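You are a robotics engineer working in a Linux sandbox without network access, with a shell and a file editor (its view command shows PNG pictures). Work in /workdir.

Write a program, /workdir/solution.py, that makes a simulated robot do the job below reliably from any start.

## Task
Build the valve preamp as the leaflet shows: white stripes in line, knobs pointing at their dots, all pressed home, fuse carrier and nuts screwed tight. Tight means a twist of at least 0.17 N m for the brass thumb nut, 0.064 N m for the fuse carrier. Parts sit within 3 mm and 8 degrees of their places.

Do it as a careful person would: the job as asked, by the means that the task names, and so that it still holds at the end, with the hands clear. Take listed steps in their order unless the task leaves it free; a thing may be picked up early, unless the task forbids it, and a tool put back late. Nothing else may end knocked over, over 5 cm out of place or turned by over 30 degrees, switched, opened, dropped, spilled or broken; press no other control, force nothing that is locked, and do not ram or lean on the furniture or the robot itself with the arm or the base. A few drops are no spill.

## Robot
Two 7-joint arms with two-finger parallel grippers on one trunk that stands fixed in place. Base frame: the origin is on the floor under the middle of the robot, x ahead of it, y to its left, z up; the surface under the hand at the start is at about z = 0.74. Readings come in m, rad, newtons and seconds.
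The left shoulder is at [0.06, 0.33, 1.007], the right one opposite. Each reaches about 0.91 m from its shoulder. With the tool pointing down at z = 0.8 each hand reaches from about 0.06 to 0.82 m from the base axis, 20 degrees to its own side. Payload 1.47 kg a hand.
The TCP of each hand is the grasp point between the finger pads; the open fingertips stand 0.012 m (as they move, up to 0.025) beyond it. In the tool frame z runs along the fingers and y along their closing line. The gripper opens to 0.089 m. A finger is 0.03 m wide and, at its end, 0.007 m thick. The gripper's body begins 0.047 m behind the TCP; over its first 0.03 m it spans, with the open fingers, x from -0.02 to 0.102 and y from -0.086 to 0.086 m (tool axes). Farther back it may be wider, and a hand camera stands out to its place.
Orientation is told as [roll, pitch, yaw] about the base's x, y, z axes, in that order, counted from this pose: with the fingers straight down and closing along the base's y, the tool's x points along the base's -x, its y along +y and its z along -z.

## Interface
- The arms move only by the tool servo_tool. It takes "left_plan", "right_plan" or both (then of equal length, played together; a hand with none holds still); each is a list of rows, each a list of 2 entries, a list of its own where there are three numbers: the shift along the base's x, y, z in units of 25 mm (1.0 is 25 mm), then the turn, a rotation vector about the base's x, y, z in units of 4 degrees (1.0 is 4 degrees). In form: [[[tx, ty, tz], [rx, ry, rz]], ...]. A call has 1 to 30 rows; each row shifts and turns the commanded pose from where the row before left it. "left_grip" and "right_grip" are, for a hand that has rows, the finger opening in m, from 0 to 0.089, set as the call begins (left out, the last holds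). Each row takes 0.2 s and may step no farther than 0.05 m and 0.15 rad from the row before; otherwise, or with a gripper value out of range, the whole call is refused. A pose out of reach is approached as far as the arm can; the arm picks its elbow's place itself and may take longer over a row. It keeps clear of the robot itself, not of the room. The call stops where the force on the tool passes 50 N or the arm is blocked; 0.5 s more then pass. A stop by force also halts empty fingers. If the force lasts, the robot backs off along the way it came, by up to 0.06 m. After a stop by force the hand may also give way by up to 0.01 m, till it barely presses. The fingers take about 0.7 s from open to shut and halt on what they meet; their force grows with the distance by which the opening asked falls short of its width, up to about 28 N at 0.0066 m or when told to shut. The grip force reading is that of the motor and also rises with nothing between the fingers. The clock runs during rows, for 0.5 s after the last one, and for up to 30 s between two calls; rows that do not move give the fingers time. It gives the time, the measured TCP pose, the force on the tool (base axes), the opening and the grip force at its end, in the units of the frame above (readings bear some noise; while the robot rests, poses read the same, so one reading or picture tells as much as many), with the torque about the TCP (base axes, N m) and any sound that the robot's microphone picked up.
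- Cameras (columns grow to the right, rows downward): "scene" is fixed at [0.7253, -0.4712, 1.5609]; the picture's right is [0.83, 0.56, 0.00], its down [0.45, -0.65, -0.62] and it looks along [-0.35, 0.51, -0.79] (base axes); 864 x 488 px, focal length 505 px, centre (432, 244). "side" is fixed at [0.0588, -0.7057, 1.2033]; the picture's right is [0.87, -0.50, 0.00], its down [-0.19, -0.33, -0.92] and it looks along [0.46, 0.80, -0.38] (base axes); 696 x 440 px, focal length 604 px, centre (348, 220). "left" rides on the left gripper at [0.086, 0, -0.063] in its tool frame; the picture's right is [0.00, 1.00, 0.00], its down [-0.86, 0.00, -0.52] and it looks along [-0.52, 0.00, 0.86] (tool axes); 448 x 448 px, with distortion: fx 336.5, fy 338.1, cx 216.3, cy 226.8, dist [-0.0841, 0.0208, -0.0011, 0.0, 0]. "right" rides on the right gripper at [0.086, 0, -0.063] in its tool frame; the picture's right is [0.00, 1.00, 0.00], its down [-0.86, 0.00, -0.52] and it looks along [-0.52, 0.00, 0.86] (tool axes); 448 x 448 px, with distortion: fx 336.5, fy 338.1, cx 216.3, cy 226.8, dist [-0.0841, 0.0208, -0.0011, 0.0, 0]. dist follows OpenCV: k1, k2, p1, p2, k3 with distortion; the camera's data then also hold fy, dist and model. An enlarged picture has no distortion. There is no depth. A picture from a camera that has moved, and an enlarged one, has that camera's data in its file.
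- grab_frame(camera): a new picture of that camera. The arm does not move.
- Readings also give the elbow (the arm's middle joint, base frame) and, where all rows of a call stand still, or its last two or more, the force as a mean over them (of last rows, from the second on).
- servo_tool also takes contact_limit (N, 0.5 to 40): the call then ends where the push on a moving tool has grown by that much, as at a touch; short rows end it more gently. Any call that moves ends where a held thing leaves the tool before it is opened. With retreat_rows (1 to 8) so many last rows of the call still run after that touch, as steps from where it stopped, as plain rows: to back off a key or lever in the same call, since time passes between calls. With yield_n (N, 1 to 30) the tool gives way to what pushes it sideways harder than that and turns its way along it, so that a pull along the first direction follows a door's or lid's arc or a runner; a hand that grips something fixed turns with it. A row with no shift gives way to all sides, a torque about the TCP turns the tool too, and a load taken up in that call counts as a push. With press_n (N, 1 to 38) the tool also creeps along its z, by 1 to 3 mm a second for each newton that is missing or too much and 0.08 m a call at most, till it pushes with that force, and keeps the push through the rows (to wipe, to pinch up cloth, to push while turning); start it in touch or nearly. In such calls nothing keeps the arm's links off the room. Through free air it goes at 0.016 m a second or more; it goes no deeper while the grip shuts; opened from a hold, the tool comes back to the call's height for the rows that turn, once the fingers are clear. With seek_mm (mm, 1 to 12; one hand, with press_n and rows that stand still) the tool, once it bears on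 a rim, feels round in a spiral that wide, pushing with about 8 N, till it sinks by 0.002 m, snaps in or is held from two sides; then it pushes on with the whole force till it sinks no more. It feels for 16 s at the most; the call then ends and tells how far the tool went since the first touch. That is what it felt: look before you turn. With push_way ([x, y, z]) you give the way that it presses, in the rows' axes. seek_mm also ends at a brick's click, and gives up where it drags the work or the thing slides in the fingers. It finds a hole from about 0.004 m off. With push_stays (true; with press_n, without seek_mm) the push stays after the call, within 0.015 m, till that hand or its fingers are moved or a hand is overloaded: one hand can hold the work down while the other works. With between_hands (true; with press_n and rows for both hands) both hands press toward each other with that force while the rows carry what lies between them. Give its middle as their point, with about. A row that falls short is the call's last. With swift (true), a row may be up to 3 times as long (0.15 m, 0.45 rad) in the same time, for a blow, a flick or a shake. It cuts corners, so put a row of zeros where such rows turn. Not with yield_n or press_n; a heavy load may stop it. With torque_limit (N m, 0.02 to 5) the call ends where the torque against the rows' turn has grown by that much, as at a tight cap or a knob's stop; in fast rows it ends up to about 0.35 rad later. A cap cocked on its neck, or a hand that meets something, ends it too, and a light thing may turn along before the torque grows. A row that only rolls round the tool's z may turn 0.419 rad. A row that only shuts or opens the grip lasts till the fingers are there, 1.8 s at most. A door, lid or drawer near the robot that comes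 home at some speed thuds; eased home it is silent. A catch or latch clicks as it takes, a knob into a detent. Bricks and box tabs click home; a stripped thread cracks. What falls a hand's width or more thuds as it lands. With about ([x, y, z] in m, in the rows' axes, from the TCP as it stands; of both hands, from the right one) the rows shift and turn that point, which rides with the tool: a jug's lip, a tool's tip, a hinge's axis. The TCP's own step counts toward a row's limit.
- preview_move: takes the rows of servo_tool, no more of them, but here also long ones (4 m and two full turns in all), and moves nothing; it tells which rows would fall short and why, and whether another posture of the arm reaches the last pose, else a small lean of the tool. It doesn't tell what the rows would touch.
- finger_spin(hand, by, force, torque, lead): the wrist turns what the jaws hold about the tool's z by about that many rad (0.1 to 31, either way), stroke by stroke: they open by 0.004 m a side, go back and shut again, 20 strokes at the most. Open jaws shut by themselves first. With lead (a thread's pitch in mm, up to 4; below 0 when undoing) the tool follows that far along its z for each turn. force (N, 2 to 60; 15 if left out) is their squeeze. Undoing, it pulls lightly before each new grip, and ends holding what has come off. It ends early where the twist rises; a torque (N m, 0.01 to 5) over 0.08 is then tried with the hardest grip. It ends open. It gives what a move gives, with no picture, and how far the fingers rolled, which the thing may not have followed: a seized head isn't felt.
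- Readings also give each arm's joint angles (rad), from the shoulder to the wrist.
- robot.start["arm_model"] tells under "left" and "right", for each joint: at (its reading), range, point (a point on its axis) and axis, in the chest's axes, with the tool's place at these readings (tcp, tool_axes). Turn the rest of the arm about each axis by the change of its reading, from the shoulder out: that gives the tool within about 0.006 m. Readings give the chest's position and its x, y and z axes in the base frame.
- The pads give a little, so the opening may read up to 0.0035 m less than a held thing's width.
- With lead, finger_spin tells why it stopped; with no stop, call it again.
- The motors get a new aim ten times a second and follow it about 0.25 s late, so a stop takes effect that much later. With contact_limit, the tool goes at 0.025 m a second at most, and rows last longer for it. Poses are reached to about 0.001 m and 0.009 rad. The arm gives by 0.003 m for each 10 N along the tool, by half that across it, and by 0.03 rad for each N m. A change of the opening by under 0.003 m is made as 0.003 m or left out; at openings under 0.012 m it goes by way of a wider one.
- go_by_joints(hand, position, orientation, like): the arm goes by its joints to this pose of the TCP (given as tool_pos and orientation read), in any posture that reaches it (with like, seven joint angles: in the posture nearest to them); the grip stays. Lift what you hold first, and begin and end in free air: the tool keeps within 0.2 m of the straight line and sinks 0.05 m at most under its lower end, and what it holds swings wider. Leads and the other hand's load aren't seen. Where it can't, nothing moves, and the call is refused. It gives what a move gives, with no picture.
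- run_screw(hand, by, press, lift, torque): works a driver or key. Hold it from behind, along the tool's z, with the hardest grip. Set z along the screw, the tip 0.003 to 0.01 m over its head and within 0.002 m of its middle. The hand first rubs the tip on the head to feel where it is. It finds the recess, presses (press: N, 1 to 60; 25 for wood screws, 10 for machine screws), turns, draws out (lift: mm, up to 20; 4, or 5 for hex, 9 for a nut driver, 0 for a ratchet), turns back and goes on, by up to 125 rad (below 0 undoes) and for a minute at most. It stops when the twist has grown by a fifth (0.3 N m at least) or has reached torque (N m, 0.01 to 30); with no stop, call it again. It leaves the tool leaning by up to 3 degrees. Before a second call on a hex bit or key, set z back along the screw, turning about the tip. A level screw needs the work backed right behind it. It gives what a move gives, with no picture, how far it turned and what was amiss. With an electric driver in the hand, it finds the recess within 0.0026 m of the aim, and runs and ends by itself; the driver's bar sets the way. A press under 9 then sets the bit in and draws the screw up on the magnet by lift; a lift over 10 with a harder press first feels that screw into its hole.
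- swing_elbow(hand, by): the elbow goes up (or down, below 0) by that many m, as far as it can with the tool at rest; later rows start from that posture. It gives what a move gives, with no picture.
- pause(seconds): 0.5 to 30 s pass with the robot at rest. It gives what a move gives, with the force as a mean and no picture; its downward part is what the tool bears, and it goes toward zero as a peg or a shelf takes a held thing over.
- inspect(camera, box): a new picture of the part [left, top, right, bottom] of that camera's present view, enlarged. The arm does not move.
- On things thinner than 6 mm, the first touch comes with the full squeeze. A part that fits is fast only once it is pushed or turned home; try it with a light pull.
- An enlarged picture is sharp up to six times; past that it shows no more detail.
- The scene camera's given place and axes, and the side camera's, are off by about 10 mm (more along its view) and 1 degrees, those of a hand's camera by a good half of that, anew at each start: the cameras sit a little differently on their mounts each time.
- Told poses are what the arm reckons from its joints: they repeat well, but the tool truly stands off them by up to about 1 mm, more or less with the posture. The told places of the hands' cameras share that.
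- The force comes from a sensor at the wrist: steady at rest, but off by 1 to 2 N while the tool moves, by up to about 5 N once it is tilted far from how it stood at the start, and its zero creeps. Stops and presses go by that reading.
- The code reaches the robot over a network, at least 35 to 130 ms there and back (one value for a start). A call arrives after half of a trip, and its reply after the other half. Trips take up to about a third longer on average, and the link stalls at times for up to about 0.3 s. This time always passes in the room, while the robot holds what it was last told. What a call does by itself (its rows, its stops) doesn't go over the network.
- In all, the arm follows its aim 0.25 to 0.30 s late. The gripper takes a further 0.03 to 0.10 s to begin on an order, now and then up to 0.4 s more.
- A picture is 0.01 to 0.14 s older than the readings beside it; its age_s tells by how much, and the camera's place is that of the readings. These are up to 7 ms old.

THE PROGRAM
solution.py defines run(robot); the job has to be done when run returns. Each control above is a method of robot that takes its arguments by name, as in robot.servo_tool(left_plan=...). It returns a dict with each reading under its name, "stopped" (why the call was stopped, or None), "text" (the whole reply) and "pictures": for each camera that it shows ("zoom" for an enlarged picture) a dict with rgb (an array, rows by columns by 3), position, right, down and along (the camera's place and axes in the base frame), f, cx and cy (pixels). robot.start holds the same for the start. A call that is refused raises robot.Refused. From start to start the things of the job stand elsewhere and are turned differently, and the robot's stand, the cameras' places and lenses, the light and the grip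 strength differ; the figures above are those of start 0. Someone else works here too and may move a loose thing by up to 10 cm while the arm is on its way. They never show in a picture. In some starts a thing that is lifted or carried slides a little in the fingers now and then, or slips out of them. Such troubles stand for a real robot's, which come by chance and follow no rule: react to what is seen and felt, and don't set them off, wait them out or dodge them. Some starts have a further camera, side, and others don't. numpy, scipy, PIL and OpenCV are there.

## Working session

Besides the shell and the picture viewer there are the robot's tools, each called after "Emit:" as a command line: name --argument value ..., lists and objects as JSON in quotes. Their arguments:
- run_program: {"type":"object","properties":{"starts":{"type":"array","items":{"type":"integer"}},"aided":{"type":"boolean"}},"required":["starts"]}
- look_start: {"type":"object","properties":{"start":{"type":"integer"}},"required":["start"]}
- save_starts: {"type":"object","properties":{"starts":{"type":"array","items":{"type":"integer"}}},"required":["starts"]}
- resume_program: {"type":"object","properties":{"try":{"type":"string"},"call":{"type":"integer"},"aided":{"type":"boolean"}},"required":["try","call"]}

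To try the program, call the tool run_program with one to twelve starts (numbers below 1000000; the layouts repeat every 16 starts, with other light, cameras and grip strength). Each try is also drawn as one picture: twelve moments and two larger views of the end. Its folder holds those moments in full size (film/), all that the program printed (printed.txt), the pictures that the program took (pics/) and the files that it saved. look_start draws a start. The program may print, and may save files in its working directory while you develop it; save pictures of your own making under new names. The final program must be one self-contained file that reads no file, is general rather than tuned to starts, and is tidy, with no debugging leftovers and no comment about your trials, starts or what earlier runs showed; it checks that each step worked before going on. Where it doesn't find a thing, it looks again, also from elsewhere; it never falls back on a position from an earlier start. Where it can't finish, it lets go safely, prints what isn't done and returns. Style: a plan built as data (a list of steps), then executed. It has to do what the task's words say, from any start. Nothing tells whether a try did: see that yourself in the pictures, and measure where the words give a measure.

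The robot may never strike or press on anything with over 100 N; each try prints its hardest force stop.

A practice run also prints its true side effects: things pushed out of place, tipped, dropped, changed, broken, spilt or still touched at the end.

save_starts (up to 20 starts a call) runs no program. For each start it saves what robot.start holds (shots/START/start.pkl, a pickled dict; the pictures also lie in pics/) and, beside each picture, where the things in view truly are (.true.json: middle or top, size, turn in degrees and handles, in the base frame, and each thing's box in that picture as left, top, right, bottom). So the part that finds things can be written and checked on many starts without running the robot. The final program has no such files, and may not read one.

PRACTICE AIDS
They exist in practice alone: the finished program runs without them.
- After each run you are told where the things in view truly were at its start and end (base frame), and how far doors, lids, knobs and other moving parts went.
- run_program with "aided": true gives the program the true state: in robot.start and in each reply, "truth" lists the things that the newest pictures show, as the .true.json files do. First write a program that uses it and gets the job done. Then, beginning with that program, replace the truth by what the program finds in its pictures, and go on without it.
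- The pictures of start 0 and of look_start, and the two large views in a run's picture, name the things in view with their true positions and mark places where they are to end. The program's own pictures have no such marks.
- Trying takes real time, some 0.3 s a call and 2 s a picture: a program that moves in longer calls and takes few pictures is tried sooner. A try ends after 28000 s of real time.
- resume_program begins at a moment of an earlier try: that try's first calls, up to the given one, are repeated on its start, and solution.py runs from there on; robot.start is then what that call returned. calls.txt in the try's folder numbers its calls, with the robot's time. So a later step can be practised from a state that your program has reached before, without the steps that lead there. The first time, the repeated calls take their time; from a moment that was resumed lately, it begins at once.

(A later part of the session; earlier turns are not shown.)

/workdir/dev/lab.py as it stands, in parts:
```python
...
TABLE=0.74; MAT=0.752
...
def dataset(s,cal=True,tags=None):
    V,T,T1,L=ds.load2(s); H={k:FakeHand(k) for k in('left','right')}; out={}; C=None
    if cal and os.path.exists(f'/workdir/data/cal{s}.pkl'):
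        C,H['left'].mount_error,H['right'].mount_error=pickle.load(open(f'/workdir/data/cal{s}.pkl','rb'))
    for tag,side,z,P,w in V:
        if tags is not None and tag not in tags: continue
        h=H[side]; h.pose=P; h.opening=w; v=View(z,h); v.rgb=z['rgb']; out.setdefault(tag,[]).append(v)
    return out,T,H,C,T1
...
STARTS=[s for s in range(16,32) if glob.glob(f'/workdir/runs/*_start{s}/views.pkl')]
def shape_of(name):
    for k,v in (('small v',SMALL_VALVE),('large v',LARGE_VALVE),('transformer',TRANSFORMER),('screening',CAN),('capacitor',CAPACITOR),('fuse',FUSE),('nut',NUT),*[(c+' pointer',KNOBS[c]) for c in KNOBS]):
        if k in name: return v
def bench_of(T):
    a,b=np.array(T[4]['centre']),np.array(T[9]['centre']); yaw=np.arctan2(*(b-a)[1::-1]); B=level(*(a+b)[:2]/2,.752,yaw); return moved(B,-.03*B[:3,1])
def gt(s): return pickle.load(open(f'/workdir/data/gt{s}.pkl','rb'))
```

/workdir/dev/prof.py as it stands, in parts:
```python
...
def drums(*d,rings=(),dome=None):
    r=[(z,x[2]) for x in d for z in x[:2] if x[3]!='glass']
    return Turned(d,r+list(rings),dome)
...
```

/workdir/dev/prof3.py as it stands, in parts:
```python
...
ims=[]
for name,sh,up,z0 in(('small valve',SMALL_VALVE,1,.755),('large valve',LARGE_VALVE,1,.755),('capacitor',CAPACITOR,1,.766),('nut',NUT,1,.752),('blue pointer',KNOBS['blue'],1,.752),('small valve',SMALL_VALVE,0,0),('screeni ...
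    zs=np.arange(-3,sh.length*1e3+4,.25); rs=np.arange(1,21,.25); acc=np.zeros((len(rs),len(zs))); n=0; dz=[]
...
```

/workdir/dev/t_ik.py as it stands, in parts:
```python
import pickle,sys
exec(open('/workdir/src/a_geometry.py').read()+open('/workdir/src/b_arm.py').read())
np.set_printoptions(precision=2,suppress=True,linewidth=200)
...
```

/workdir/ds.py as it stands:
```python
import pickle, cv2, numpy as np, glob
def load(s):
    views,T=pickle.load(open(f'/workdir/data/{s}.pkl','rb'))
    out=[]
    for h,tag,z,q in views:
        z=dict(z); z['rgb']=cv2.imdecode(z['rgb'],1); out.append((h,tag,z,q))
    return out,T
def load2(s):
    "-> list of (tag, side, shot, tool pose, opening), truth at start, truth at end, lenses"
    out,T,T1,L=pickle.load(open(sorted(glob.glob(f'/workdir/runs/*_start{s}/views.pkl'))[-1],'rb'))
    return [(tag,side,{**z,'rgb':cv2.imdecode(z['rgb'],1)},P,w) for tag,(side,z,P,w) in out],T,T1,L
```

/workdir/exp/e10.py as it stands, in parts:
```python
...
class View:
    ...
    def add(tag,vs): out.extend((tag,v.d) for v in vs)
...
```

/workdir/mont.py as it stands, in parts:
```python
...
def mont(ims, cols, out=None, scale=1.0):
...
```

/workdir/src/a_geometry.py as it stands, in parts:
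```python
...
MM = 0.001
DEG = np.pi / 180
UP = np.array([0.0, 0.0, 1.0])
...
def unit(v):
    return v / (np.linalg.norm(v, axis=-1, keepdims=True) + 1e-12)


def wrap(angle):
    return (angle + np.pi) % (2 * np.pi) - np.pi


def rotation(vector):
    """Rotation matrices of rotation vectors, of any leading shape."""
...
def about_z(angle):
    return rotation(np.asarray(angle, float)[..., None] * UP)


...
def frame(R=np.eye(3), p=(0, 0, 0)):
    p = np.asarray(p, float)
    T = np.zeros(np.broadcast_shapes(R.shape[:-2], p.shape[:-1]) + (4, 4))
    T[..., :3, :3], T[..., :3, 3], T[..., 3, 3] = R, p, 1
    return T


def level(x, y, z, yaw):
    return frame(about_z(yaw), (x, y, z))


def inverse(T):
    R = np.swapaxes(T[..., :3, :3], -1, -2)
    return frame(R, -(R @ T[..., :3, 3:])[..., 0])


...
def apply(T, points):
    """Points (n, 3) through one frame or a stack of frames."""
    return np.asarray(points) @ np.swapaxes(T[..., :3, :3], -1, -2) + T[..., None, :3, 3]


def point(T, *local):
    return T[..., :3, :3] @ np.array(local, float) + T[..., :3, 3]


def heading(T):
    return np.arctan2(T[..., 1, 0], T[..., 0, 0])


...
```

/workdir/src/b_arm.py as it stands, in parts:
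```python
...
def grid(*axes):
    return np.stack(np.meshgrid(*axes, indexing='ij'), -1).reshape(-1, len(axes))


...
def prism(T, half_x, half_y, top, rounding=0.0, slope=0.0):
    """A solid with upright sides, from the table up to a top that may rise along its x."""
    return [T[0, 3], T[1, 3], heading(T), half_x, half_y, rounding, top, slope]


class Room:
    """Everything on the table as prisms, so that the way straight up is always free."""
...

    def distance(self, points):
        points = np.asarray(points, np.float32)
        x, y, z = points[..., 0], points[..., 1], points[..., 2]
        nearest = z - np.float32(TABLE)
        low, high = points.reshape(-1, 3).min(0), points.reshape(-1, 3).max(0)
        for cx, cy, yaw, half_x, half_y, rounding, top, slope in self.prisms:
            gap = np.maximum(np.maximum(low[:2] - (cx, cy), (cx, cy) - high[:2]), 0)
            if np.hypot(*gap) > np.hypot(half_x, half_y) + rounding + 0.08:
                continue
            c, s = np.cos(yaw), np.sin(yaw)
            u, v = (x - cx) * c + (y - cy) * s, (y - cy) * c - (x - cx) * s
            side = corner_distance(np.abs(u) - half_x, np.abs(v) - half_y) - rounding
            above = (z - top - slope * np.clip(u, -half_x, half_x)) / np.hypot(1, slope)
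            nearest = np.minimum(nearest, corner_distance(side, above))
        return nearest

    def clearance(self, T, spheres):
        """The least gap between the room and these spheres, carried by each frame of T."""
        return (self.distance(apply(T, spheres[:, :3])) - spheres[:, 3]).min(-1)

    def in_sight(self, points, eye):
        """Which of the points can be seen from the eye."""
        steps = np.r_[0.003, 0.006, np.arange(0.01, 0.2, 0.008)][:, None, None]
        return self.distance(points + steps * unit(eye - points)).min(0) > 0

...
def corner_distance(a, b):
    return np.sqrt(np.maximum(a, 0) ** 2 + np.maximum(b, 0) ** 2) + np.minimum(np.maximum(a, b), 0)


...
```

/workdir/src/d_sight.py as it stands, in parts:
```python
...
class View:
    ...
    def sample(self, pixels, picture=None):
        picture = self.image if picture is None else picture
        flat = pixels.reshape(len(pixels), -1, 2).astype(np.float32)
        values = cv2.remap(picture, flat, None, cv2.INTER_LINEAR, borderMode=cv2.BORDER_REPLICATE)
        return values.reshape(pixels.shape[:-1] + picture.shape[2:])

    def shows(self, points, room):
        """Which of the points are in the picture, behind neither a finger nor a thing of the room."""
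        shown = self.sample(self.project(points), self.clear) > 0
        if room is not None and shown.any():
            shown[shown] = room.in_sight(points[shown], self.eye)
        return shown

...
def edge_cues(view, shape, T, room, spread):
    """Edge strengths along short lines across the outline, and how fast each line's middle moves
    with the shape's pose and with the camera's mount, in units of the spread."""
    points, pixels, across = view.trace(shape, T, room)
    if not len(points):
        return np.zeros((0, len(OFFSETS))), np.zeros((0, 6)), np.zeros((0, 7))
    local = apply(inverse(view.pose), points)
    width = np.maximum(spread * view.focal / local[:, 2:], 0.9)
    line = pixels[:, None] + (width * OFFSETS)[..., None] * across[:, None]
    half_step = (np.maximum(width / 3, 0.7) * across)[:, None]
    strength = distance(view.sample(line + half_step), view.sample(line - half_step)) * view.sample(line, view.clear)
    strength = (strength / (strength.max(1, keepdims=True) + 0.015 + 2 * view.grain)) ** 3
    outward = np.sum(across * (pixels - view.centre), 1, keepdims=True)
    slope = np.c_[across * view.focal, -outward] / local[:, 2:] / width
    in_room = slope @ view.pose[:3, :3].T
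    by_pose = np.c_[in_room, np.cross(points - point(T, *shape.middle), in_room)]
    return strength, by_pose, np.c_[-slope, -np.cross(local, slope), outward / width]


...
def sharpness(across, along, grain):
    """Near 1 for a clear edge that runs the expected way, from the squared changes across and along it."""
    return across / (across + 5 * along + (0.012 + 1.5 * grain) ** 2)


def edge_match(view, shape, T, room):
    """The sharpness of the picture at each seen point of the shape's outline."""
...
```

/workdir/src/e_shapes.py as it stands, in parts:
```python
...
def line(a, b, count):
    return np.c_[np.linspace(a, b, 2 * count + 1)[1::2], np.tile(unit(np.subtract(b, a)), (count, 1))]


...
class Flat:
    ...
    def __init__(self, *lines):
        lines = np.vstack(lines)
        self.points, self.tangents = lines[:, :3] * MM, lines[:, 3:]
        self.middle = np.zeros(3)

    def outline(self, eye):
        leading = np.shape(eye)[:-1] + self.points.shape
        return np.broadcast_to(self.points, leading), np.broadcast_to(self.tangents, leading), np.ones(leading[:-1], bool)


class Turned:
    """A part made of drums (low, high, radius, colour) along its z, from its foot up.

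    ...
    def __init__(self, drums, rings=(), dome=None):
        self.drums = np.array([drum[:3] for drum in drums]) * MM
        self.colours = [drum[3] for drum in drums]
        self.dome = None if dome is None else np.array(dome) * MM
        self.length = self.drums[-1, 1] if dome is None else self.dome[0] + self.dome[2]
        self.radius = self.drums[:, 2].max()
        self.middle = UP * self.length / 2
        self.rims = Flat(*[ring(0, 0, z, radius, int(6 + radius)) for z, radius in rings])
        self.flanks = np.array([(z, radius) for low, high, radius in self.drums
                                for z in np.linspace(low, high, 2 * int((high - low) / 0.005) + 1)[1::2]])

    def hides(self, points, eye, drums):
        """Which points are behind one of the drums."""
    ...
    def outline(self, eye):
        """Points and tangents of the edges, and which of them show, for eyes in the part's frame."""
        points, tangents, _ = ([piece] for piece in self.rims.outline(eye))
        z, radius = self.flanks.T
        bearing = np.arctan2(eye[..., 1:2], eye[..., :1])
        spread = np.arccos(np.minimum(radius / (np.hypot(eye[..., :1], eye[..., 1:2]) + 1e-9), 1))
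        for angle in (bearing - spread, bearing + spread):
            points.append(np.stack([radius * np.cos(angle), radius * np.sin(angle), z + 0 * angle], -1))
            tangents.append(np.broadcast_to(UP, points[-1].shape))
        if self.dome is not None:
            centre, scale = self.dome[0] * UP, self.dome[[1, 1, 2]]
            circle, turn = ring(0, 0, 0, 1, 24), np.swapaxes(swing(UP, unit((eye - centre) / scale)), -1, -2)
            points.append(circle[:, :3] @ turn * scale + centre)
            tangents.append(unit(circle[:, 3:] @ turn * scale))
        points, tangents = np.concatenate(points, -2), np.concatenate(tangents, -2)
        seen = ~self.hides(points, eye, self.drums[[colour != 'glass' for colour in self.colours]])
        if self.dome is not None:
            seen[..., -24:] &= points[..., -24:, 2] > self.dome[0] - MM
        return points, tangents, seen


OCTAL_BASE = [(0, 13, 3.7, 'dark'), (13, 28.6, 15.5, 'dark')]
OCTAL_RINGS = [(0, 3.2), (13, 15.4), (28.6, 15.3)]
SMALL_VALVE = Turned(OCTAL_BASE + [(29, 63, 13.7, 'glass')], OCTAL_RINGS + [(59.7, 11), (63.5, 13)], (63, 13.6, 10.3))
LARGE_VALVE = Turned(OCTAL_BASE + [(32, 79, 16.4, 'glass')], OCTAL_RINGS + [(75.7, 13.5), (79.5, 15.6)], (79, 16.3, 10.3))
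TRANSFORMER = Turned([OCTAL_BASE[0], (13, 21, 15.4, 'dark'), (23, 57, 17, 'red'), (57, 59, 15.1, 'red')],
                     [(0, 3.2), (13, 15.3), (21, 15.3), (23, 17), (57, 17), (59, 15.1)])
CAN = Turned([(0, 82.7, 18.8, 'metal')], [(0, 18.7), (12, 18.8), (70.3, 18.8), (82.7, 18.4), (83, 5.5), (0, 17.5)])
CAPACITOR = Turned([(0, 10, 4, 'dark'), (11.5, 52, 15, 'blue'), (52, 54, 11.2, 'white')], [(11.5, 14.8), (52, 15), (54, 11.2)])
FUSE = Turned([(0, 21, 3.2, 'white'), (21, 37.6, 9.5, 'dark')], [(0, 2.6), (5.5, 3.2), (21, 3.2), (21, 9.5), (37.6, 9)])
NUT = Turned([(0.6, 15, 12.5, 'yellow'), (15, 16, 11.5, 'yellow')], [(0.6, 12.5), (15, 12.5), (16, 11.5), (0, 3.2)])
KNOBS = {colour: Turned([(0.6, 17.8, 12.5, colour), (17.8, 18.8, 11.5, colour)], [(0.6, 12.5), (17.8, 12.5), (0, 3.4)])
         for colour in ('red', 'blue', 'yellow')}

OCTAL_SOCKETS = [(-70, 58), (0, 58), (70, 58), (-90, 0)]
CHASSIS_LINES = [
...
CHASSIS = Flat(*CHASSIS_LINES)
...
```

```bash
cd /workdir; python3 - <<'E'
p='/workdir/src/e_shapes.py'; s=open(p).read()
s=s.replace('''        self.middle = np.zeros(3)
''','''        self.middle = np.median(self.points[:, 2]) * UP
''')
s=s.replace('''np.ones(leading[:-1], bool)
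''','''np.ones(leading[:-1], bool)

    def patches(self, eye):
        return np.zeros(np.shape(eye)[:-1] + (0, 3)), np.zeros(0, int), np.zeros(np.shape(eye)[:-1] + (0,), bool)
''')
s=s.replace('''        self.middle = UP * self.length / 2
''','''        bulk = [(high - low) * radius * (colour != 'glass') for low, high, radius, colour in drums]
        self.main = int(np.argmax(bulk))
        self.middle = UP * self.drums[self.main, :2].mean()
''')
s=s.replace('''        return points, tangents, seen
''','''        return points, tangents, seen

    def patches(self, eye):
        """Points within the coloured drums, their colours, and which of them no other drum hides."""
        points, colours, seen = [], [], []
        for k, ((low, high, radius), colour) in enumerate(zip(self.drums, self.colours)):
            if colour != 'glass' and (high - low) * radius > 60 * MM ** 2:
                count = 3 + int((high - low) * radius / (30 * MM ** 2)) // 2
                angle = 2.4 * np.arange(count)
                inside = np.c_[0.6 * radius * np.c_[np.cos(angle), np.sin(angle)],
                               np.linspace(low, high, 2 * count + 1)[1::2]]
                points.append(np.broadcast_to(inside, np.shape(eye)[:-1] + inside.shape))
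                colours += [COLOURS.index(colour)] * count
                others = [drum for drum, other in zip(self.drums, self.colours) if other != colour and drum[2] > 5 * MM]
                seen.append(~self.hides(points[-1], eye, others))
        return np.concatenate(points, -2), np.array(colours), np.concatenate(seen, -1)
''')
s=s.replace("18.8, 'metal')","18.8, 'white')")
open(p,'w').write(s)
p='/workdir/src/d_sight.py'; s=open(p).read()
s+='''

COLOURS = ['red', 'yellow', 'blue', 'dark', 'white']


def ramp(x, low, high):
    return np.clip((x - low) / (high - low), 0, 1)


def colour_match(image):
    """How much each pixel of a view's image looks like each of COLOURS, from 0 to 1."""
    warm, cool = np.log(image[..., 0] / image[..., 1]), np.log(image[..., 2] / image[..., 1])
    bright = image.max(-1)
    red, blue = ramp(warm, 0.12, 0.28), ramp(cool, 0.1, 0.2)
    yellow = ramp(cool, -0.17, -0.33) * (1 - ramp(warm, 0.25, 0.4))
    dark = ramp(bright, 0.58, 0.38) * (1 - red) * (1 - blue)
    white = ramp(warm, -0.18, -0.08) * ramp(cool, -0.12, -0.06) * ramp(bright, 0.45, 0.6) * (1 - red) * (1 - blue)
    return np.stack([red, yellow, blue, dark, white], -1)


def likeness(shape, T, views, room):
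    """How well the pictures agree with the shape at T: from 0, not at all, to 1."""
    edges, colours = [np.full(12, 0.4)], [np.full(3, 0.5)]
    for view in views:
        edges.append(edge_match(view, shape, T, room))
        points, colour, seen = shape.patches(point(inverse(T), *view.eye))
        points = apply(T, points)
        seen = seen & view.shows(points, room)
        if seen.any():
            colours.append(colour_match(view.sample(view.project(points[seen])))[np.arange(seen.sum()), colour[seen]])
    edge, colour = np.concatenate(edges).mean(), np.concatenate(colours).mean()
    return edge * (0.45 + 0.55 * min(colour / 0.7, 1)) if len(colours) > 1 else edge
'''
s=s.replace('''        shown = self.sample(self.project(points), self.clear) > 0
''','''        if not len(points):
            return np.zeros(0, bool)
        shown = self.sample(self.project(points), self.clear) > 0
''')
s=s.replace('''        flat = pixels.reshape(len(pixels), -1, 2).astype(np.float32)
''','''        flat = pixels.reshape(len(pixels), -1, 2).astype(np.float32)
''')
open(p,'w').write(s)
p='/workdir/src/b_arm.py'; s=open(p).read()
old=s[s.index("    def distance(self, points):"):s.index("    def clearance(self")]
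new='''    def near(self, points, margin):
        """For each prism near the points: their level distance from it, its top over them, and its slope."""
        x, y = points[..., 0], points[..., 1]
        low, high = np.array([x.min(), y.min()]), np.array([x.max(), y.max()])
        gap = np.maximum(np.maximum(low - self.prisms[:, :2], self.prisms[:, :2] - high), 0)
        close = np.hypot(*gap.T) < np.hypot(*self.prisms[:, 3:5].T) + self.prisms[:, 5] + margin
        for cx, cy, yaw, half_x, half_y, rounding, top, slope in self.prisms[close]:
            c, s = np.cos(yaw), np.sin(yaw)
            u, v = (x - cx) * c + (y - cy) * s, (y - cy) * c - (x - cx) * s
            side = corner_distance(np.abs(u) - half_x, np.abs(v) - half_y) - rounding
            yield side, top + slope * np.clip(u, -half_x, half_x) if slope else top, slope

    def distance(self, points, within=0.08):
        points = np.asarray(points, np.float32)
        nearest = points[..., 2] - np.float32(TABLE)
        for side, top, slope in self.near(points, within):
            nearest = np.minimum(nearest, corner_distance(side, (points[..., 2] - top) / np.hypot(1, slope)))
        return nearest

    def height(self, points):
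        """The height of what is uppermost at these places."""
        height = np.full(points.shape[:-1], TABLE)
        for side, top, _ in self.near(points, 0):
            height = np.where(side < 0, np.maximum(height, top), height)
        return height

'''
s=s.replace(old,new).replace("unit(eye - points)).min(0)","unit(eye - points), 0).min(0)")
open(p,'w').write(s)
E
cat > src/f_search.py <<'E'


# ---------------------------------------------------------------- searching the table

class Lookout:
    """The pictures taken from one spot, turned to look straight down and boiled down to maps:
    how sharp an edge is near for each of eight directions, then how well each colour matches."""

    SIZE, PIXEL, DIRECTIONS = 800, 1.4 * MM, 8

    def __init__(self, views):
        self.views, self.eye = views, views[0].eye
        self.focal = (self.eye[2] - MAT) / self.PIXEL
        self.maps = np.zeros((self.DIRECTIONS + len(COLOURS), self.SIZE, self.SIZE), np.int8)
        self.clear = np.zeros((self.SIZE, self.SIZE), bool)
        corners = np.c_[grid([-0.1, 0.1], [-0.1, 0.1]), [MAT - self.eye[2]] * 4] + self.eye
        for view in views:
            warp = cv2.getPerspectiveTransform(*(np.float32(camera.project(corners)) for camera in (view, self)))
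            clear = cv2.warpPerspective(view.clear, warp, self.clear.shape, flags=cv2.INTER_NEAREST)
            left, top, width, height = cv2.boundingRect(clear)
            box = np.s_[top:top + height, left:left + width]
            smooth = cv2.GaussianBlur(view.image, (0, 0), 0.35 * view.focal / self.focal)
            image = cv2.warpPerspective(smooth, warp, self.clear.shape, borderMode=cv2.BORDER_REPLICATE)[box]
            fresh = (clear[box] > 0) & ~self.clear[box]
            for layer, values in zip(self.maps, self.layers(image, view.grain)):
                layer[box][fresh] = 200 * (values[fresh] - 0.5)
            self.clear[box] |= fresh

    def layers(self, image, grain):
        dx, dy = (cv2.Sobel(image, cv2.CV_32F, *order, scale=0.25) for order in ((1, 0), (0, 1)))
        xx, xy, yy = ((a * b) @ np.ones(3, np.float32) for a, b in ((dx, dx), (dx, dy), (dy, dy)))
        for angle in np.arange(self.DIRECTIONS) * np.pi / self.DIRECTIONS:
            c, s = np.float32([np.cos(angle), np.sin(angle)])
            along = c * c * xx + 2 * c * s * xy + s * s * yy
            sharp = sharpness(xx + yy - along, along, grain + 0.025)
            yield cv2.GaussianBlur(cv2.dilate(sharp, np.ones((3, 3))), (0, 0), 0.8)
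        yield from np.moveaxis(colour_match(image), -1, 0)

    def project(self, points):
        return (points[..., :2] - self.eye[:2]) * self.focal / (self.eye[2] - points[..., 2:]) + self.SIZE / 2

    def index(self, points):
        """Where the points are in a flattened map."""
        return np.clip(np.rint(self.project(points)), 0, self.SIZE - 1).astype(np.int32) @ np.int32([1, self.SIZE])

    def scores(self, shape, turns, places):
        """Summed edge and colour clues, and their counts, for each turn of the shape round each of
        these places of its middle, which lie close together."""
        centre = places.mean(0)
        eye, into_room = (self.eye - centre) @ turns + shape.middle, np.swapaxes(turns, -1, -2)
        points, tangents, edge_seen = shape.outline(eye)
        points = (points - shape.middle) @ into_room + centre
        ahead = self.project(points + MM * tangents @ into_room) - self.project(points)
        directions = np.rint(np.arctan2(ahead[..., 1], ahead[..., 0]) / np.pi * self.DIRECTIONS) % self.DIRECTIONS
        patches, colours, patch_seen = shape.patches(eye)
        patches = (patches - shape.middle) @ into_room + centre
        shifts = self.index(places) - self.index(centre)
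        result = []
        for spots, layer, seen in ((points, directions, edge_seen), (patches, self.DIRECTIONS + colours, patch_seen)):
            spots = (self.index(spots) + layer * self.SIZE ** 2).astype(np.int32)
            sums = [self.maps.take(row[shown, None] + shifts, mode='clip').sum(0) for row, shown in zip(spots, seen)]
            result += [np.array(sums) / 200, np.repeat(seen.sum(1)[:, None], len(places), 1)]
        return np.array(result)


def search(shape, turns, places, lookouts, room, count):
    """The likeliest few (score, pose) of the shape, turned by one of turns, with its middle at one of places."""
    if isinstance(shape, Turned) and len(places):
        layer = Lookout.DIRECTIONS + COLOURS.index(shape.colours[shape.main])
        clues = np.array([lookout.maps[layer].take(lookout.index(places)) for lookout in lookouts], float)
        places = places[clues.sum(0) > -25 * (clues != 0).sum(0)]
    if not len(places):
        return []
    totals = np.zeros((4, len(turns), len(places)))
    cells = np.unique(np.c_[places[:, :2] // 0.07, places[:, 2] // 0.02], axis=0, return_inverse=True)[1].ravel()
    for lookout in lookouts:
        shown = lookout.clear.take(lookout.index(places))
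        if room is not None and shown.any():
            shown[shown] = room.in_sight(places[shown] + 0.005 * UP, lookout.eye)
        for cell in np.unique(cells[shown]):
            chosen = np.flatnonzero(shown & (cells == cell))
            totals[..., chosen] += lookout.scores(shape, turns, places[chosen])
    scores = (totals[0] - 15) / (totals[1] + 60) + 0.4 * totals[2] / (totals[3] + 8)
    best, found = scores.max(0), []
    while len(found) < count and best.max() > -1:
        k = best.argmax()
        turn = turns[scores[:, k].argmax()]
        found.append((best[k], frame(turn, places[k] - turn @ shape.middle)))
        best[distance(places, places[k]) < 0.011] = -1
    return found
E
cat > dev/t_flat.py <<'E'
from lab import *
for s in STARTS:
    V,T,H,C,_=dataset(s,False,['first']); o=[]
    for side in H:
        t=time.time(); vs=[v for v in V['first'] if v.hand.side==side]; L=Lookout(vs); t1=time.time()
        places=grid(np.arange(.33,.76,.005),np.arange(-.25,.25,.005),[MAT+CHASSIS.middle[2]])
        f=search(CHASSIS,about_z(np.arange(0,360,3)*DEG),places,[L],None,3); t2=time.time()
        P=f[0][1]; o+=[['%.2f'%a for a,_ in f],(P[:2,3]-T[0]['centre'][:2])*1e3,'%.0f'%(wrap(heading(P)-T[0]['yaw']*DEG)/DEG),'%.1f %.1f'%(t1-t,t2-t1)]
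    print(s,*o)
m=L.maps.astype(int)+100
mont([m[:8].max(0).astype(np.uint8),np.dstack([m[10],m[9],m[8]]).astype(np.uint8),m[11].astype(np.uint8),m[12].astype(np.uint8)],2,'/workdir/v/a.png',.8)
E
cd dev; export OMP_NUM_THREADS=1 OPENBLAS_NUM_THREADS=1; python3 t_flat.py
```

```text
16 ['0.19', '-0.01', '-0.04'] [-5.  5.] -1 0.1 0.9 ['0.15', '-0.02', '-0.04'] [0. 5.] -1 0.1 0.9
17 ['0.22', '0.05', '-0.05'] [-1. -2.] 0 0.1 1.0 ['0.19', '0.00', '-0.02'] [-1.  3.] 0 0.1 0.9
18 ['0.16', '0.01', '-0.05'] [-7.  1.] -1 0.1 1.7 ['0.16', '0.02', '-0.05'] [3. 1.] -1 0.1 0.9
19 ['0.20', '0.02', '-0.06'] [-8.  8.] 0 0.1 0.9 ['0.22', '0.02', '-0.05'] [-3.  3.] 0 0.1 0.9
20 ['0.19', '0.01', '-0.03'] [-3. 10.] -1 0.1 0.9 ['0.23', '-0.02', '-0.04'] [7. 0.] -1 0.1 1.0
21 ['0.17', '0.04', '-0.04'] [-2. -5.] -1 0.1 0.8 ['0.20', '-0.04', '-0.06'] [-7.  5.] 2 0.1 0.8
22 ['0.16', '-0.05', '-0.05'] [-6.  2.] -2 0.1 1.0 ['0.15', '-0.03', '-0.04'] [9. 2.] -2 0.1 1.0
23 ['0.21', '-0.02', '-0.04'] [-4. -9.] 0 0.1 0.9 ['0.17', '-0.02', '-0.03'] [-9.  1.] 0 0.1 0.9
24 ['0.23', '-0.02', '-0.06'] [2. 4.] 0 0.1 0.7 ['0.20', '0.01', '-0.05'] [-8. -1.] 0 0.1 0.8
25 ['0.15', '-0.00', '-0.06'] [-1. -3.] 1 0.1 0.8 ['0.11', '-0.00', '-0.06'] [-6. -3.] -2 0.1 0.6
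26 ['0.24', '0.05', '-0.02'] [ -4. -10.] 0 0.1 0.7 ['0.20', '-0.05', '-0.06'] [1. 0.] 0 0.1 0.6
27 ['0.13', '0.02', '-0.05'] [-8.  2.] -1 0.1 0.6 ['0.15', '0.01', '-0.05'] [-8. -3.] 2 0.1 0.6
28 ['0.19', '-0.04', '-0.05'] [10.  9.] 0 0.1 0.6 ['0.20', '-0.03', '-0.04'] [-5. -6.] 0 0.1 0.7
```

View /workdir/v/a.png

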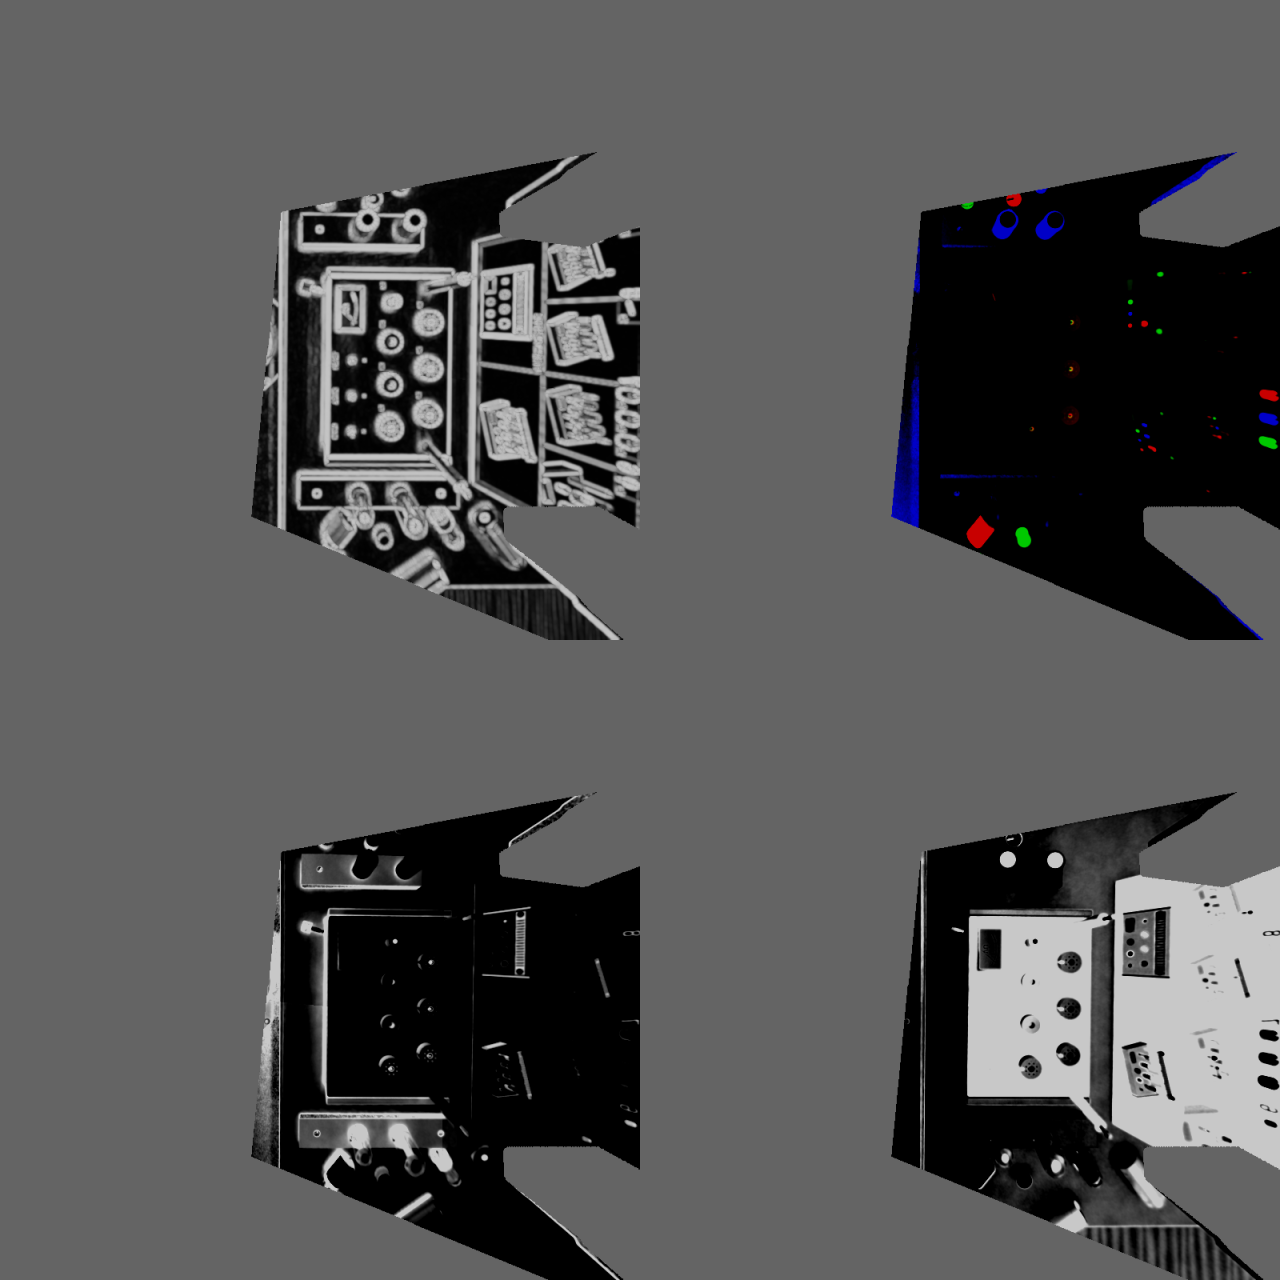

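```bash
cd /workdir; cat > src/g_scene.py <<'E'


# ---------------------------------------------------------------- the parts and the scene

def bar(a, b, facing, count):
    """Points along a white mark that faces this way; it runs in the plane x = 0."""
    return np.c_[line(a, b, count)[:, :3] * MM, np.tile(facing, (count, 1))]


BASE_STRIPE = np.vstack([bar((0, -16, 15), (0, -16, 28), (0, -1, 0), 4), bar((0, -15.2, 28.7), (0, -15.8, 28.7), UP, 2)])
BODY_STRIPE = np.vstack([bar((0, -17.4, 25), (0, -17.4, 56), (0, -1, 0), 4), bar((0, -10, 59.3), (0, -16, 59.3), UP, 3)])
POINTER = bar((0, 3, 19), (0, 11, 19), UP, 5)


@dataclass(eq=False)
class Kind:
    name: str
    shape: Turned
    count: int
    mark: np.ndarray = None
    spigot: float = 0.0

    def stances(self):
        """The ways it can rest on a level top: (tilt, height of its foot)."""
        shape = self.shape
        stances = [(90 * DEG, shape.radius)]
        if shape.dome is None:
            stances.append((np.pi, shape.length))
        if not self.spigot:
            stances.append((0.0, 0.0))
        elif self.spigot < 0.015:
            stances += [(25 * DEG, 1.5 * MM), (50 * DEG, 3 * MM)]
        return stances


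KINDS = {kind.name: kind for kind in [
    Kind('small valve', SMALL_VALVE, 2, BASE_STRIPE, 0.013),
    Kind('large valve', LARGE_VALVE, 1, BASE_STRIPE, 0.013),
    Kind('transformer', TRANSFORMER, 1, BODY_STRIPE, 0.013),
    Kind('capacitor', CAPACITOR, 2, None, 0.010),
    Kind('fuse carrier', FUSE, 1, None, 0.021),
    Kind('can', CAN, 2),
    Kind('nut', NUT, 2),
    *[Kind(f'{colour} knob', shape, 1, POINTER) for colour, shape in KNOBS.items()]]}


@dataclass(eq=False)
class Part:
    kind: Kind
    pose: np.ndarray
    marked: bool = False


def find_mark(mark, T, views, room):
    """The turn about its own axis that puts a part's white mark where it is seen, and how plainly."""
    angles = np.arange(0, 360, 2) * DEG
    turned = T @ frame(about_z(angles))
    points, facing = apply(turned, mark[:, :3]), mark[:, 3:] @ np.swapaxes(turned[:, :3, :3], -1, -2)
    evidence, weight = np.zeros(len(angles)), np.full(len(angles), 3.0)
    for view in views:
        left, centre, right = (view.sample(view.project(points + side * MM * turned[:, None, :3, 0])).min(-1)
                               for side in (-2.2, 0, 2.2))
        seen = view.shows(points.reshape(-1, 3), room).reshape(centre.shape)
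        seen = seen * ramp(np.sum(facing * unit(view.eye - points), -1), 0.1, 0.4)
        evidence += (seen * np.clip(centre - np.maximum(left, right), -0.03, 0.2)).sum(1)
        weight += seen.sum(1)
    evidence = ndimage.gaussian_filter1d(evidence / weight, 1.5, mode='wrap')
    return angles[evidence.argmax()], evidence.max()


def drum_prisms(shape, T):
    axis = T[:3, 2]
    upright, lying = abs(axis[2]), np.hypot(*axis[:2])
    drums = shape.drums.copy()
    drums[-1, 1] = shape.length
    return [prism(level(*point(T, 0, 0, (low + high) / 2), np.arctan2(axis[1], axis[0])),
                  (high - low) / 2 * lying, radius * (1 - upright),
                  point(T, 0, 0, (low + high) / 2)[2] + (high - low) / 2 * upright + radius * lying, radius * upright)
            for low, high, radius in drums]


def overlap(a, b):
    """Whether two parts would be in the same place."""
    def core(part):
        inset = min(part.kind.shape.radius, part.kind.shape.length / 2)
        return apply(part.pose, np.linspace(inset, part.kind.shape.length - inset, 8)[:, None] * UP)

    return distance(core(a)[:, None], core(b)).min() < 0.7 * (a.kind.shape.radius + b.kind.shape.radius)


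class Scene:
    """Where everything is, as last seen."""

    def __init__(self):
        self.bench = self.chassis = self.guard = None
        self.loose = []
        self.fitted = {}

    def room(self, without=()):
        def on(T, x, y, half_x, half_y, top, rounding=0, yaw=0.0, slope=0.0):
            return prism(T @ level(x * MM, y * MM, 0, yaw), half_x * MM, half_y * MM, T[2, 3] + top * MM, rounding * MM, slope)

        bench, chassis = self.bench, self.chassis
        prisms = [
            on(bench, 0, 95, 400, 265, 0),
            *[on(bench, x, y, 25, half, top) for x, y, half, top in RACKS],
            *[on(bench, 360, y, 25, 6, 14) for y in (-90, 90)],
            on(bench, 0, 233, 75, 212, 135, yaw=np.pi / 2, slope=1.8),
            on(bench, 0, 330, 212, 25, 270),
            on(chassis, 0, 0, 140, 95, 50),
            *[on(chassis, x, 0, 6, 97, 54) for x in (-146, 146)],
            on(chassis, 89, -62, 34, 20, 54),
            *[on(chassis, x, y, 0, 0, 64, 16.3) for x, y in OCTAL_SOCKETS],
            *[on(chassis, x, 0, 0, 0, 62, 14.7) for x in (-25, 40)],
            on(chassis, 100, 0, 0, 0, 74, 8.8),
            *[on(chassis, x, -58, 0, 0, 67, 4) for x in (-100, -45, 10)],
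            *[on(chassis, x, 58, 0, 0, top, radius) for x in (-122, 122) for top, radius in ((146, 6), (165, 3))]]
        if self.guard is not None and 'guard' not in without:
            prisms.append(on(self.guard, 0, 0, 136, 20, 8))
        for part in self.loose:
            if part not in without:
                prisms += drum_prisms(part.kind.shape, part.pose)
        for place, part in self.fitted.items():
            if place not in without:
                prisms += drum_prisms(part.kind.shape, chassis @ part.pose)
        return Room(prisms)

    def rack_poses(self, kind):
        """Where a part of this kind would stand in each hole of the racks that takes it."""
        return [self.bench @ frame(p=np.array(hole) * MM - kind.spigot * UP)
                for hole in RACK_HOLES if 0 < kind.spigot < hole[2] * MM]

    def guesses(self, kind, lookouts, room, places):
        """Poses in which the pictures may show a part of this kind."""
        shape, found = kind.shape, []
        for tilt, foot in kind.stances():
            yaws = np.arange(0, 360, 15 if 0 < tilt < np.pi else 360) * DEG
            turns = about_z(yaws) @ rotation([0, tilt, 0])
            found += search(shape, turns, places + (foot + np.cos(tilt) * shape.middle[2]) * UP, lookouts, room, 6)
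        for pose in self.rack_poses(kind):
            found += search(shape, pose[None, :3, :3], point(pose, *shape.middle)[None], lookouts, None, 1)
        return [pose for score, pose in sorted(found, key=lambda guess: -guess[0])[:4 + 4 * kind.count]]

    def find_parts(self, lookouts):
        """Finds anew all the parts that aren't fitted yet."""
        self.loose = []
        room = self.room()
        places = apply(self.bench, grid(np.arange(-0.54, 0.54, 0.0035), np.arange(-0.27, 0.42, 0.0035), [0]))
        places[:, 2] = room.height(places)
        places = places[places[:, 2] < MAT + 0.068]
        wanted = {kind: kind.count - sum(part.kind is kind for part in self.fitted.values()) for kind in KINDS.values()}
        views, rated = [view for lookout in lookouts for view in lookout.views], []
        for kind in (kind for kind in wanted if wanted[kind]):
            for pose in self.guesses(kind, lookouts, room, places):
                rated.append(examine(kind, pose, views, room))
        self.rated = rated
        for score, part in sorted(rated, key=lambda entry: -entry[0]):
            if score > 0.42 and wanted[part.kind] and not any(overlap(part, other) for other in self.loose):
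                wanted[part.kind] -= 1
                self.loose.append(part)


def examine(kind, T, views, room, spreads=(2.5, 1.5, 1, 0.7)):
    """Fits a part to the pictures, starting from T; gives its likeness and the part."""
    shape = kind.shape
    views = [view for view in views if view.shows(apply(T, np.linspace(0, shape.length, 3)[:, None] * UP), None).any()]
    if not views:
        return 0.0, Part(kind, T)
    tilting = 0.01 if abs(T[2, 2]) > 0.995 else 0.08
    T = fit(shape, T, views, [3 * MM, 3 * MM, MM, tilting, tilting, 0.1], spreads, room)
    poses = [T] if kind.spigot or T[2, 2] > 0.9 else [T, T @ frame(rotation([np.pi, 0, 0]), shape.length * UP)]
    rated = []
    for pose in poses:
        score = likeness(shape, pose, views, room)
        if shape.length < 0.02:
            pointer = ramp(find_mark(POINTER, pose, views, room)[1], 0.02, 0.06)
            score += 0.1 * pointer * (1 if kind.mark is POINTER else -1)
        rated.append((score, Part(kind, pose)))
    return max(rated, key=lambda entry: entry[0])
E
cat > dev/t_find.py <<'E'
from lab import *
def lookouts_of(vs): return [Lookout(vs[i:i+4]) for i in range(0,len(vs),4)]
def setup(s,tags=('first','survey')):
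    V,T,H,C,_=dataset(s,tags=tags); L=lookouts_of(V['first']+V['survey']); vs=V['first']+V['survey']; sc=Scene(); sc.chassis=C
    B0=bench_of(T); t=time.time()
    f=search(BENCH,about_z(np.arange(-110,-70,1)*DEG),grid(C[0,3]+np.arange(-.1,.1,.004),C[1,3]+np.arange(-.1,.1,.004),[MAT+BENCH.middle[2]]),L,None,2)
    sc.bench=fit(BENCH,f[0][1],vs,[.004,.004,1e-4,1e-4,1e-4,.02],[3,2,1,.7])
    pl=apply(sc.bench,grid(np.arange(-.54,.54,.004),np.arange(-.2,.3,.004),[.0185]))
    g=search(GUARD,about_z(np.arange(0,180,3)*DEG),pl[::1],L[5:],None,2)
    sc.guard=fit(GUARD,g[0][1],vs,[.004,.004,.002,1e-3,1e-3,.03],[2,1.5,1,.7])
    print(s,'bench',['%.2f'%a for a,_ in f],(sc.bench[:2,3]-B0[:2,3])*1e3,'%.2f'%((heading(sc.bench)-heading(B0))/DEG),'guard',['%.2f'%a for a,_ in g],(point(sc.guard,0,0,.004)-T[1]['centre'])*1e3,'%.1fs'%(time.time()-t))
    return sc,L,V,T
if __name__=='__main__':
  for s in [int(a) for a in sys.argv[1:]]:
    sc,L,V,T=setup(s); G=gt(s); t=time.time(); sc.find_parts(L); o=[]
    score={id(p):a for a,p in sc.rated}; used=set()
    for k,P in G.items():
        sh=shape_of(T[k]['name']); c=point(P,0,0,sh.length/2); m=[p for p in sc.loose if p.kind.shape is sh and distance(point(p.pose,0,0,sh.length/2),c)<.012]
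        nm=T[k]['name'].split()[-1][:3]
        if not m: o.append(f'MISS {nm}{k}'); continue
        p=m[0]; used.add(id(p)); e=distance(point(p.pose,0,0,sh.length/2),c)*1e3; a=np.degrees(np.arccos(np.clip(p.pose[:3,2]@P[:3,2],-1,1)))
        false=max([x for x,q in sc.rated if q.kind is p.kind and not any(overlap(q,r) for r in sc.loose)] or [0])
        o.append('%s %d/%d%s'%(nm,100*score[id(p)],100*false,' !%.1fmm %.0fdeg'%(e,a) if e>1.5 or a>3 else ''))
    print('  ',*o,[('FALSE',p.kind.name,p.pose[:3,3],'%.2f'%score[id(p)]) for p in sc.loose if id(p) not in used],'%.0fs'%(time.time()-t))
E
cd dev; export OMP_NUM_THREADS=1 OPENBLAS_NUM_THREADS=1; (python3 t_find.py 16 17 19 20 21 22 >/tmp/a 2>&1 & python3 t_find.py 23 24 25 26 27 28 >/tmp/b 2>&1; wait); cat /tmp/a /tmp/b
```

```text
16 bench ['0.13', '0.02'] [-1.64 -0.61] -0.07 guard ['0.31', '0.17'] [-2.1  -0.24  0.23] 4.1s
   val 72/0 val 74/0 val 71/13 tra 75/0 cap 87/47 MISS can7 nut 85/30 cap 90/47 can 72/34 nut 86/30 car 69/40 kno 97/0 kno 94/60 kno 94/0 [] 27s
17 bench ['0.13', '0.02'] [1.17 0.82] -0.07 guard ['0.27', '0.15'] [0.95 0.74 0.15] 3.3s
   val 72/0 val 75/0 val 75/41 tra 72/0 cap 86/41 can 69/41 nut 90/36 cap 88/41 MISS can10 nut 92/36 car 66/57 kno 96/0 kno 97/53 kno 93/0 [('FALSE', 'can', array([0.57, 0.05, 0.82]), '0.45')] 26s
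19 bench ['0.12', '0.02'] [-1.13 -1.02] -0.00 guard ['0.29', '0.17'] [-0.85 -1.6  -0.42] 3.9s
   val 62/34 val 71/34 val 69/35 tra 71/0 cap 87/0 can 68/50 nut 87/0 cap 87/0 can 66/50 nut 88/0 car 67/36 kno 96/0 kno 71/0 kno 94/0 [] 30s
20 bench ['0.11', '0.03'] [-0.39 -0.9 ] -0.05 guard ['0.25', '0.15'] [-1.18 -0.24  0.07] 3.3s
   val 75/0 MISS val3 val 74/0 tra 69/0 cap 71/56 !8.8mm 180deg can 65/42 nut 88/0 cap 84/56 can 60/42 nut 91/0 car 70/52 kno 97/0 kno 95/58 kno 93/0 [('FALSE', 'small valve', array([0.59, 0.16, 0.77]), '0.46')] 34s
21 bench ['0.13', '0.02'] [0.35 0.94] 0.28 guard ['0.23', '0.14'] [ 0.93  1.69 -0.8 ] 2.6s
   val 69/0 val 71/0 val 65/0 tra 69/0 cap 85/44 can 65/45 nut 88/33 cap 87/44 can 66/45 nut 89/33 MISS car12 kno 96/0 kno 94/48 kno 94/0 [('FALSE', 'fuse carrier', array([ 0.48, -0.05,  0.77]), '0.67')] 32s
22 bench ['0.11', '-0.01'] [ 0.51 -0.47] 0.03 guard ['0.28', '0.17'] [ 0.4   0.59 -1.05] 3.9s
   val 62/43 val 66/43 val 67/42 tra 62/0 cap 85/48 MISS can7 nut 84/41 cap 85/48 can 61/38 nut 89/41 car 74/56 kno 97/37 kno 96/49 kno 95/0 [] 31s
23 bench ['0.13', '0.02'] [-0.31 -0.65] -0.04 guard ['0.28', '0.15'] [-0.39 -0.22 -0.34] 2.3s
   val 75/0 val 68/0 val 75/41 tra 72/0 cap 86/34 can 70/50 nut 75/0 cap 86/34 can 66/50 nut 67/0 car 70/38 kno 79/0 kno 91/38 kno 95/0 [] 25s
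24 bench ['0.11', '-0.01'] [ 0.11 -1.24] -0.10 guard ['0.28', '0.15'] [-1.07 -1.31 -0.21] 4.0s
   val 46/0 !1.3mm 7deg val 66/0 val 67/47 tra 68/0 cap 67/48 !8.6mm 180deg can 53/38 nut 87/30 cap 86/48 can 52/38 nut 88/30 car 62/43 kno 91/0 kno 91/58 kno 92/0 [] 30s
25 bench ['0.13', '0.03'] [ 0.35 -0.36] -0.02 guard ['0.22', '0.13'] [-0.83  0.22 -0.18] 3.3s
   val 69/0 val 69/0 val 73/0 tra 81/0 cap 86/35 can 66/52 nut 91/0 cap 89/35 can 72/52 nut 91/0 car 72/39 kno 91/0 kno 97/0 kno 96/0 [] 27s
26 bench ['0.12', '0.01'] [0.13 0.46] 0.08 guard ['0.30', '0.17'] [-0.41  0.24 -0.22] 4.2s
   val 69/0 val 69/0 val 72/0 tra 74/0 cap 69/32 !8.5mm 180deg can 68/41 nut 89/29 cap 89/32 can 67/41 nut 91/29 car 81/53 kno 97/0 kno 98/0 kno 94/0 [] 30s
27 bench ['0.12', '0.02'] [-1.45 -0.18] 0.27 guard ['0.27', '0.15'] [-0.09  0.04 -0.55] 4.1s
   val 71/30 val 69/30 val 73/37 tra 70/0 cap 86/59 can 65/51 nut 79/27 cap 88/59 can 71/51 nut 83/27 car 65/40 kno 96/0 kno 96/0 kno 93/0 [] 31s
28 bench ['0.11', '0.01'] [0.51 0.87] -0.03 guard ['0.30', '0.16'] [-0.48  0.13 -0.74] 2.9s
   val 67/0 val 67/0 val 67/42 tra 70/0 cap 83/52 can 62/42 nut 82/28 cap 85/52 MISS can10 nut 90/28 car 66/63 kno 91/0 kno 95/56 kno 93/0 [('FALSE', 'can', array([0.51, 0.12, 0.82]), '0.45')] 33s
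```

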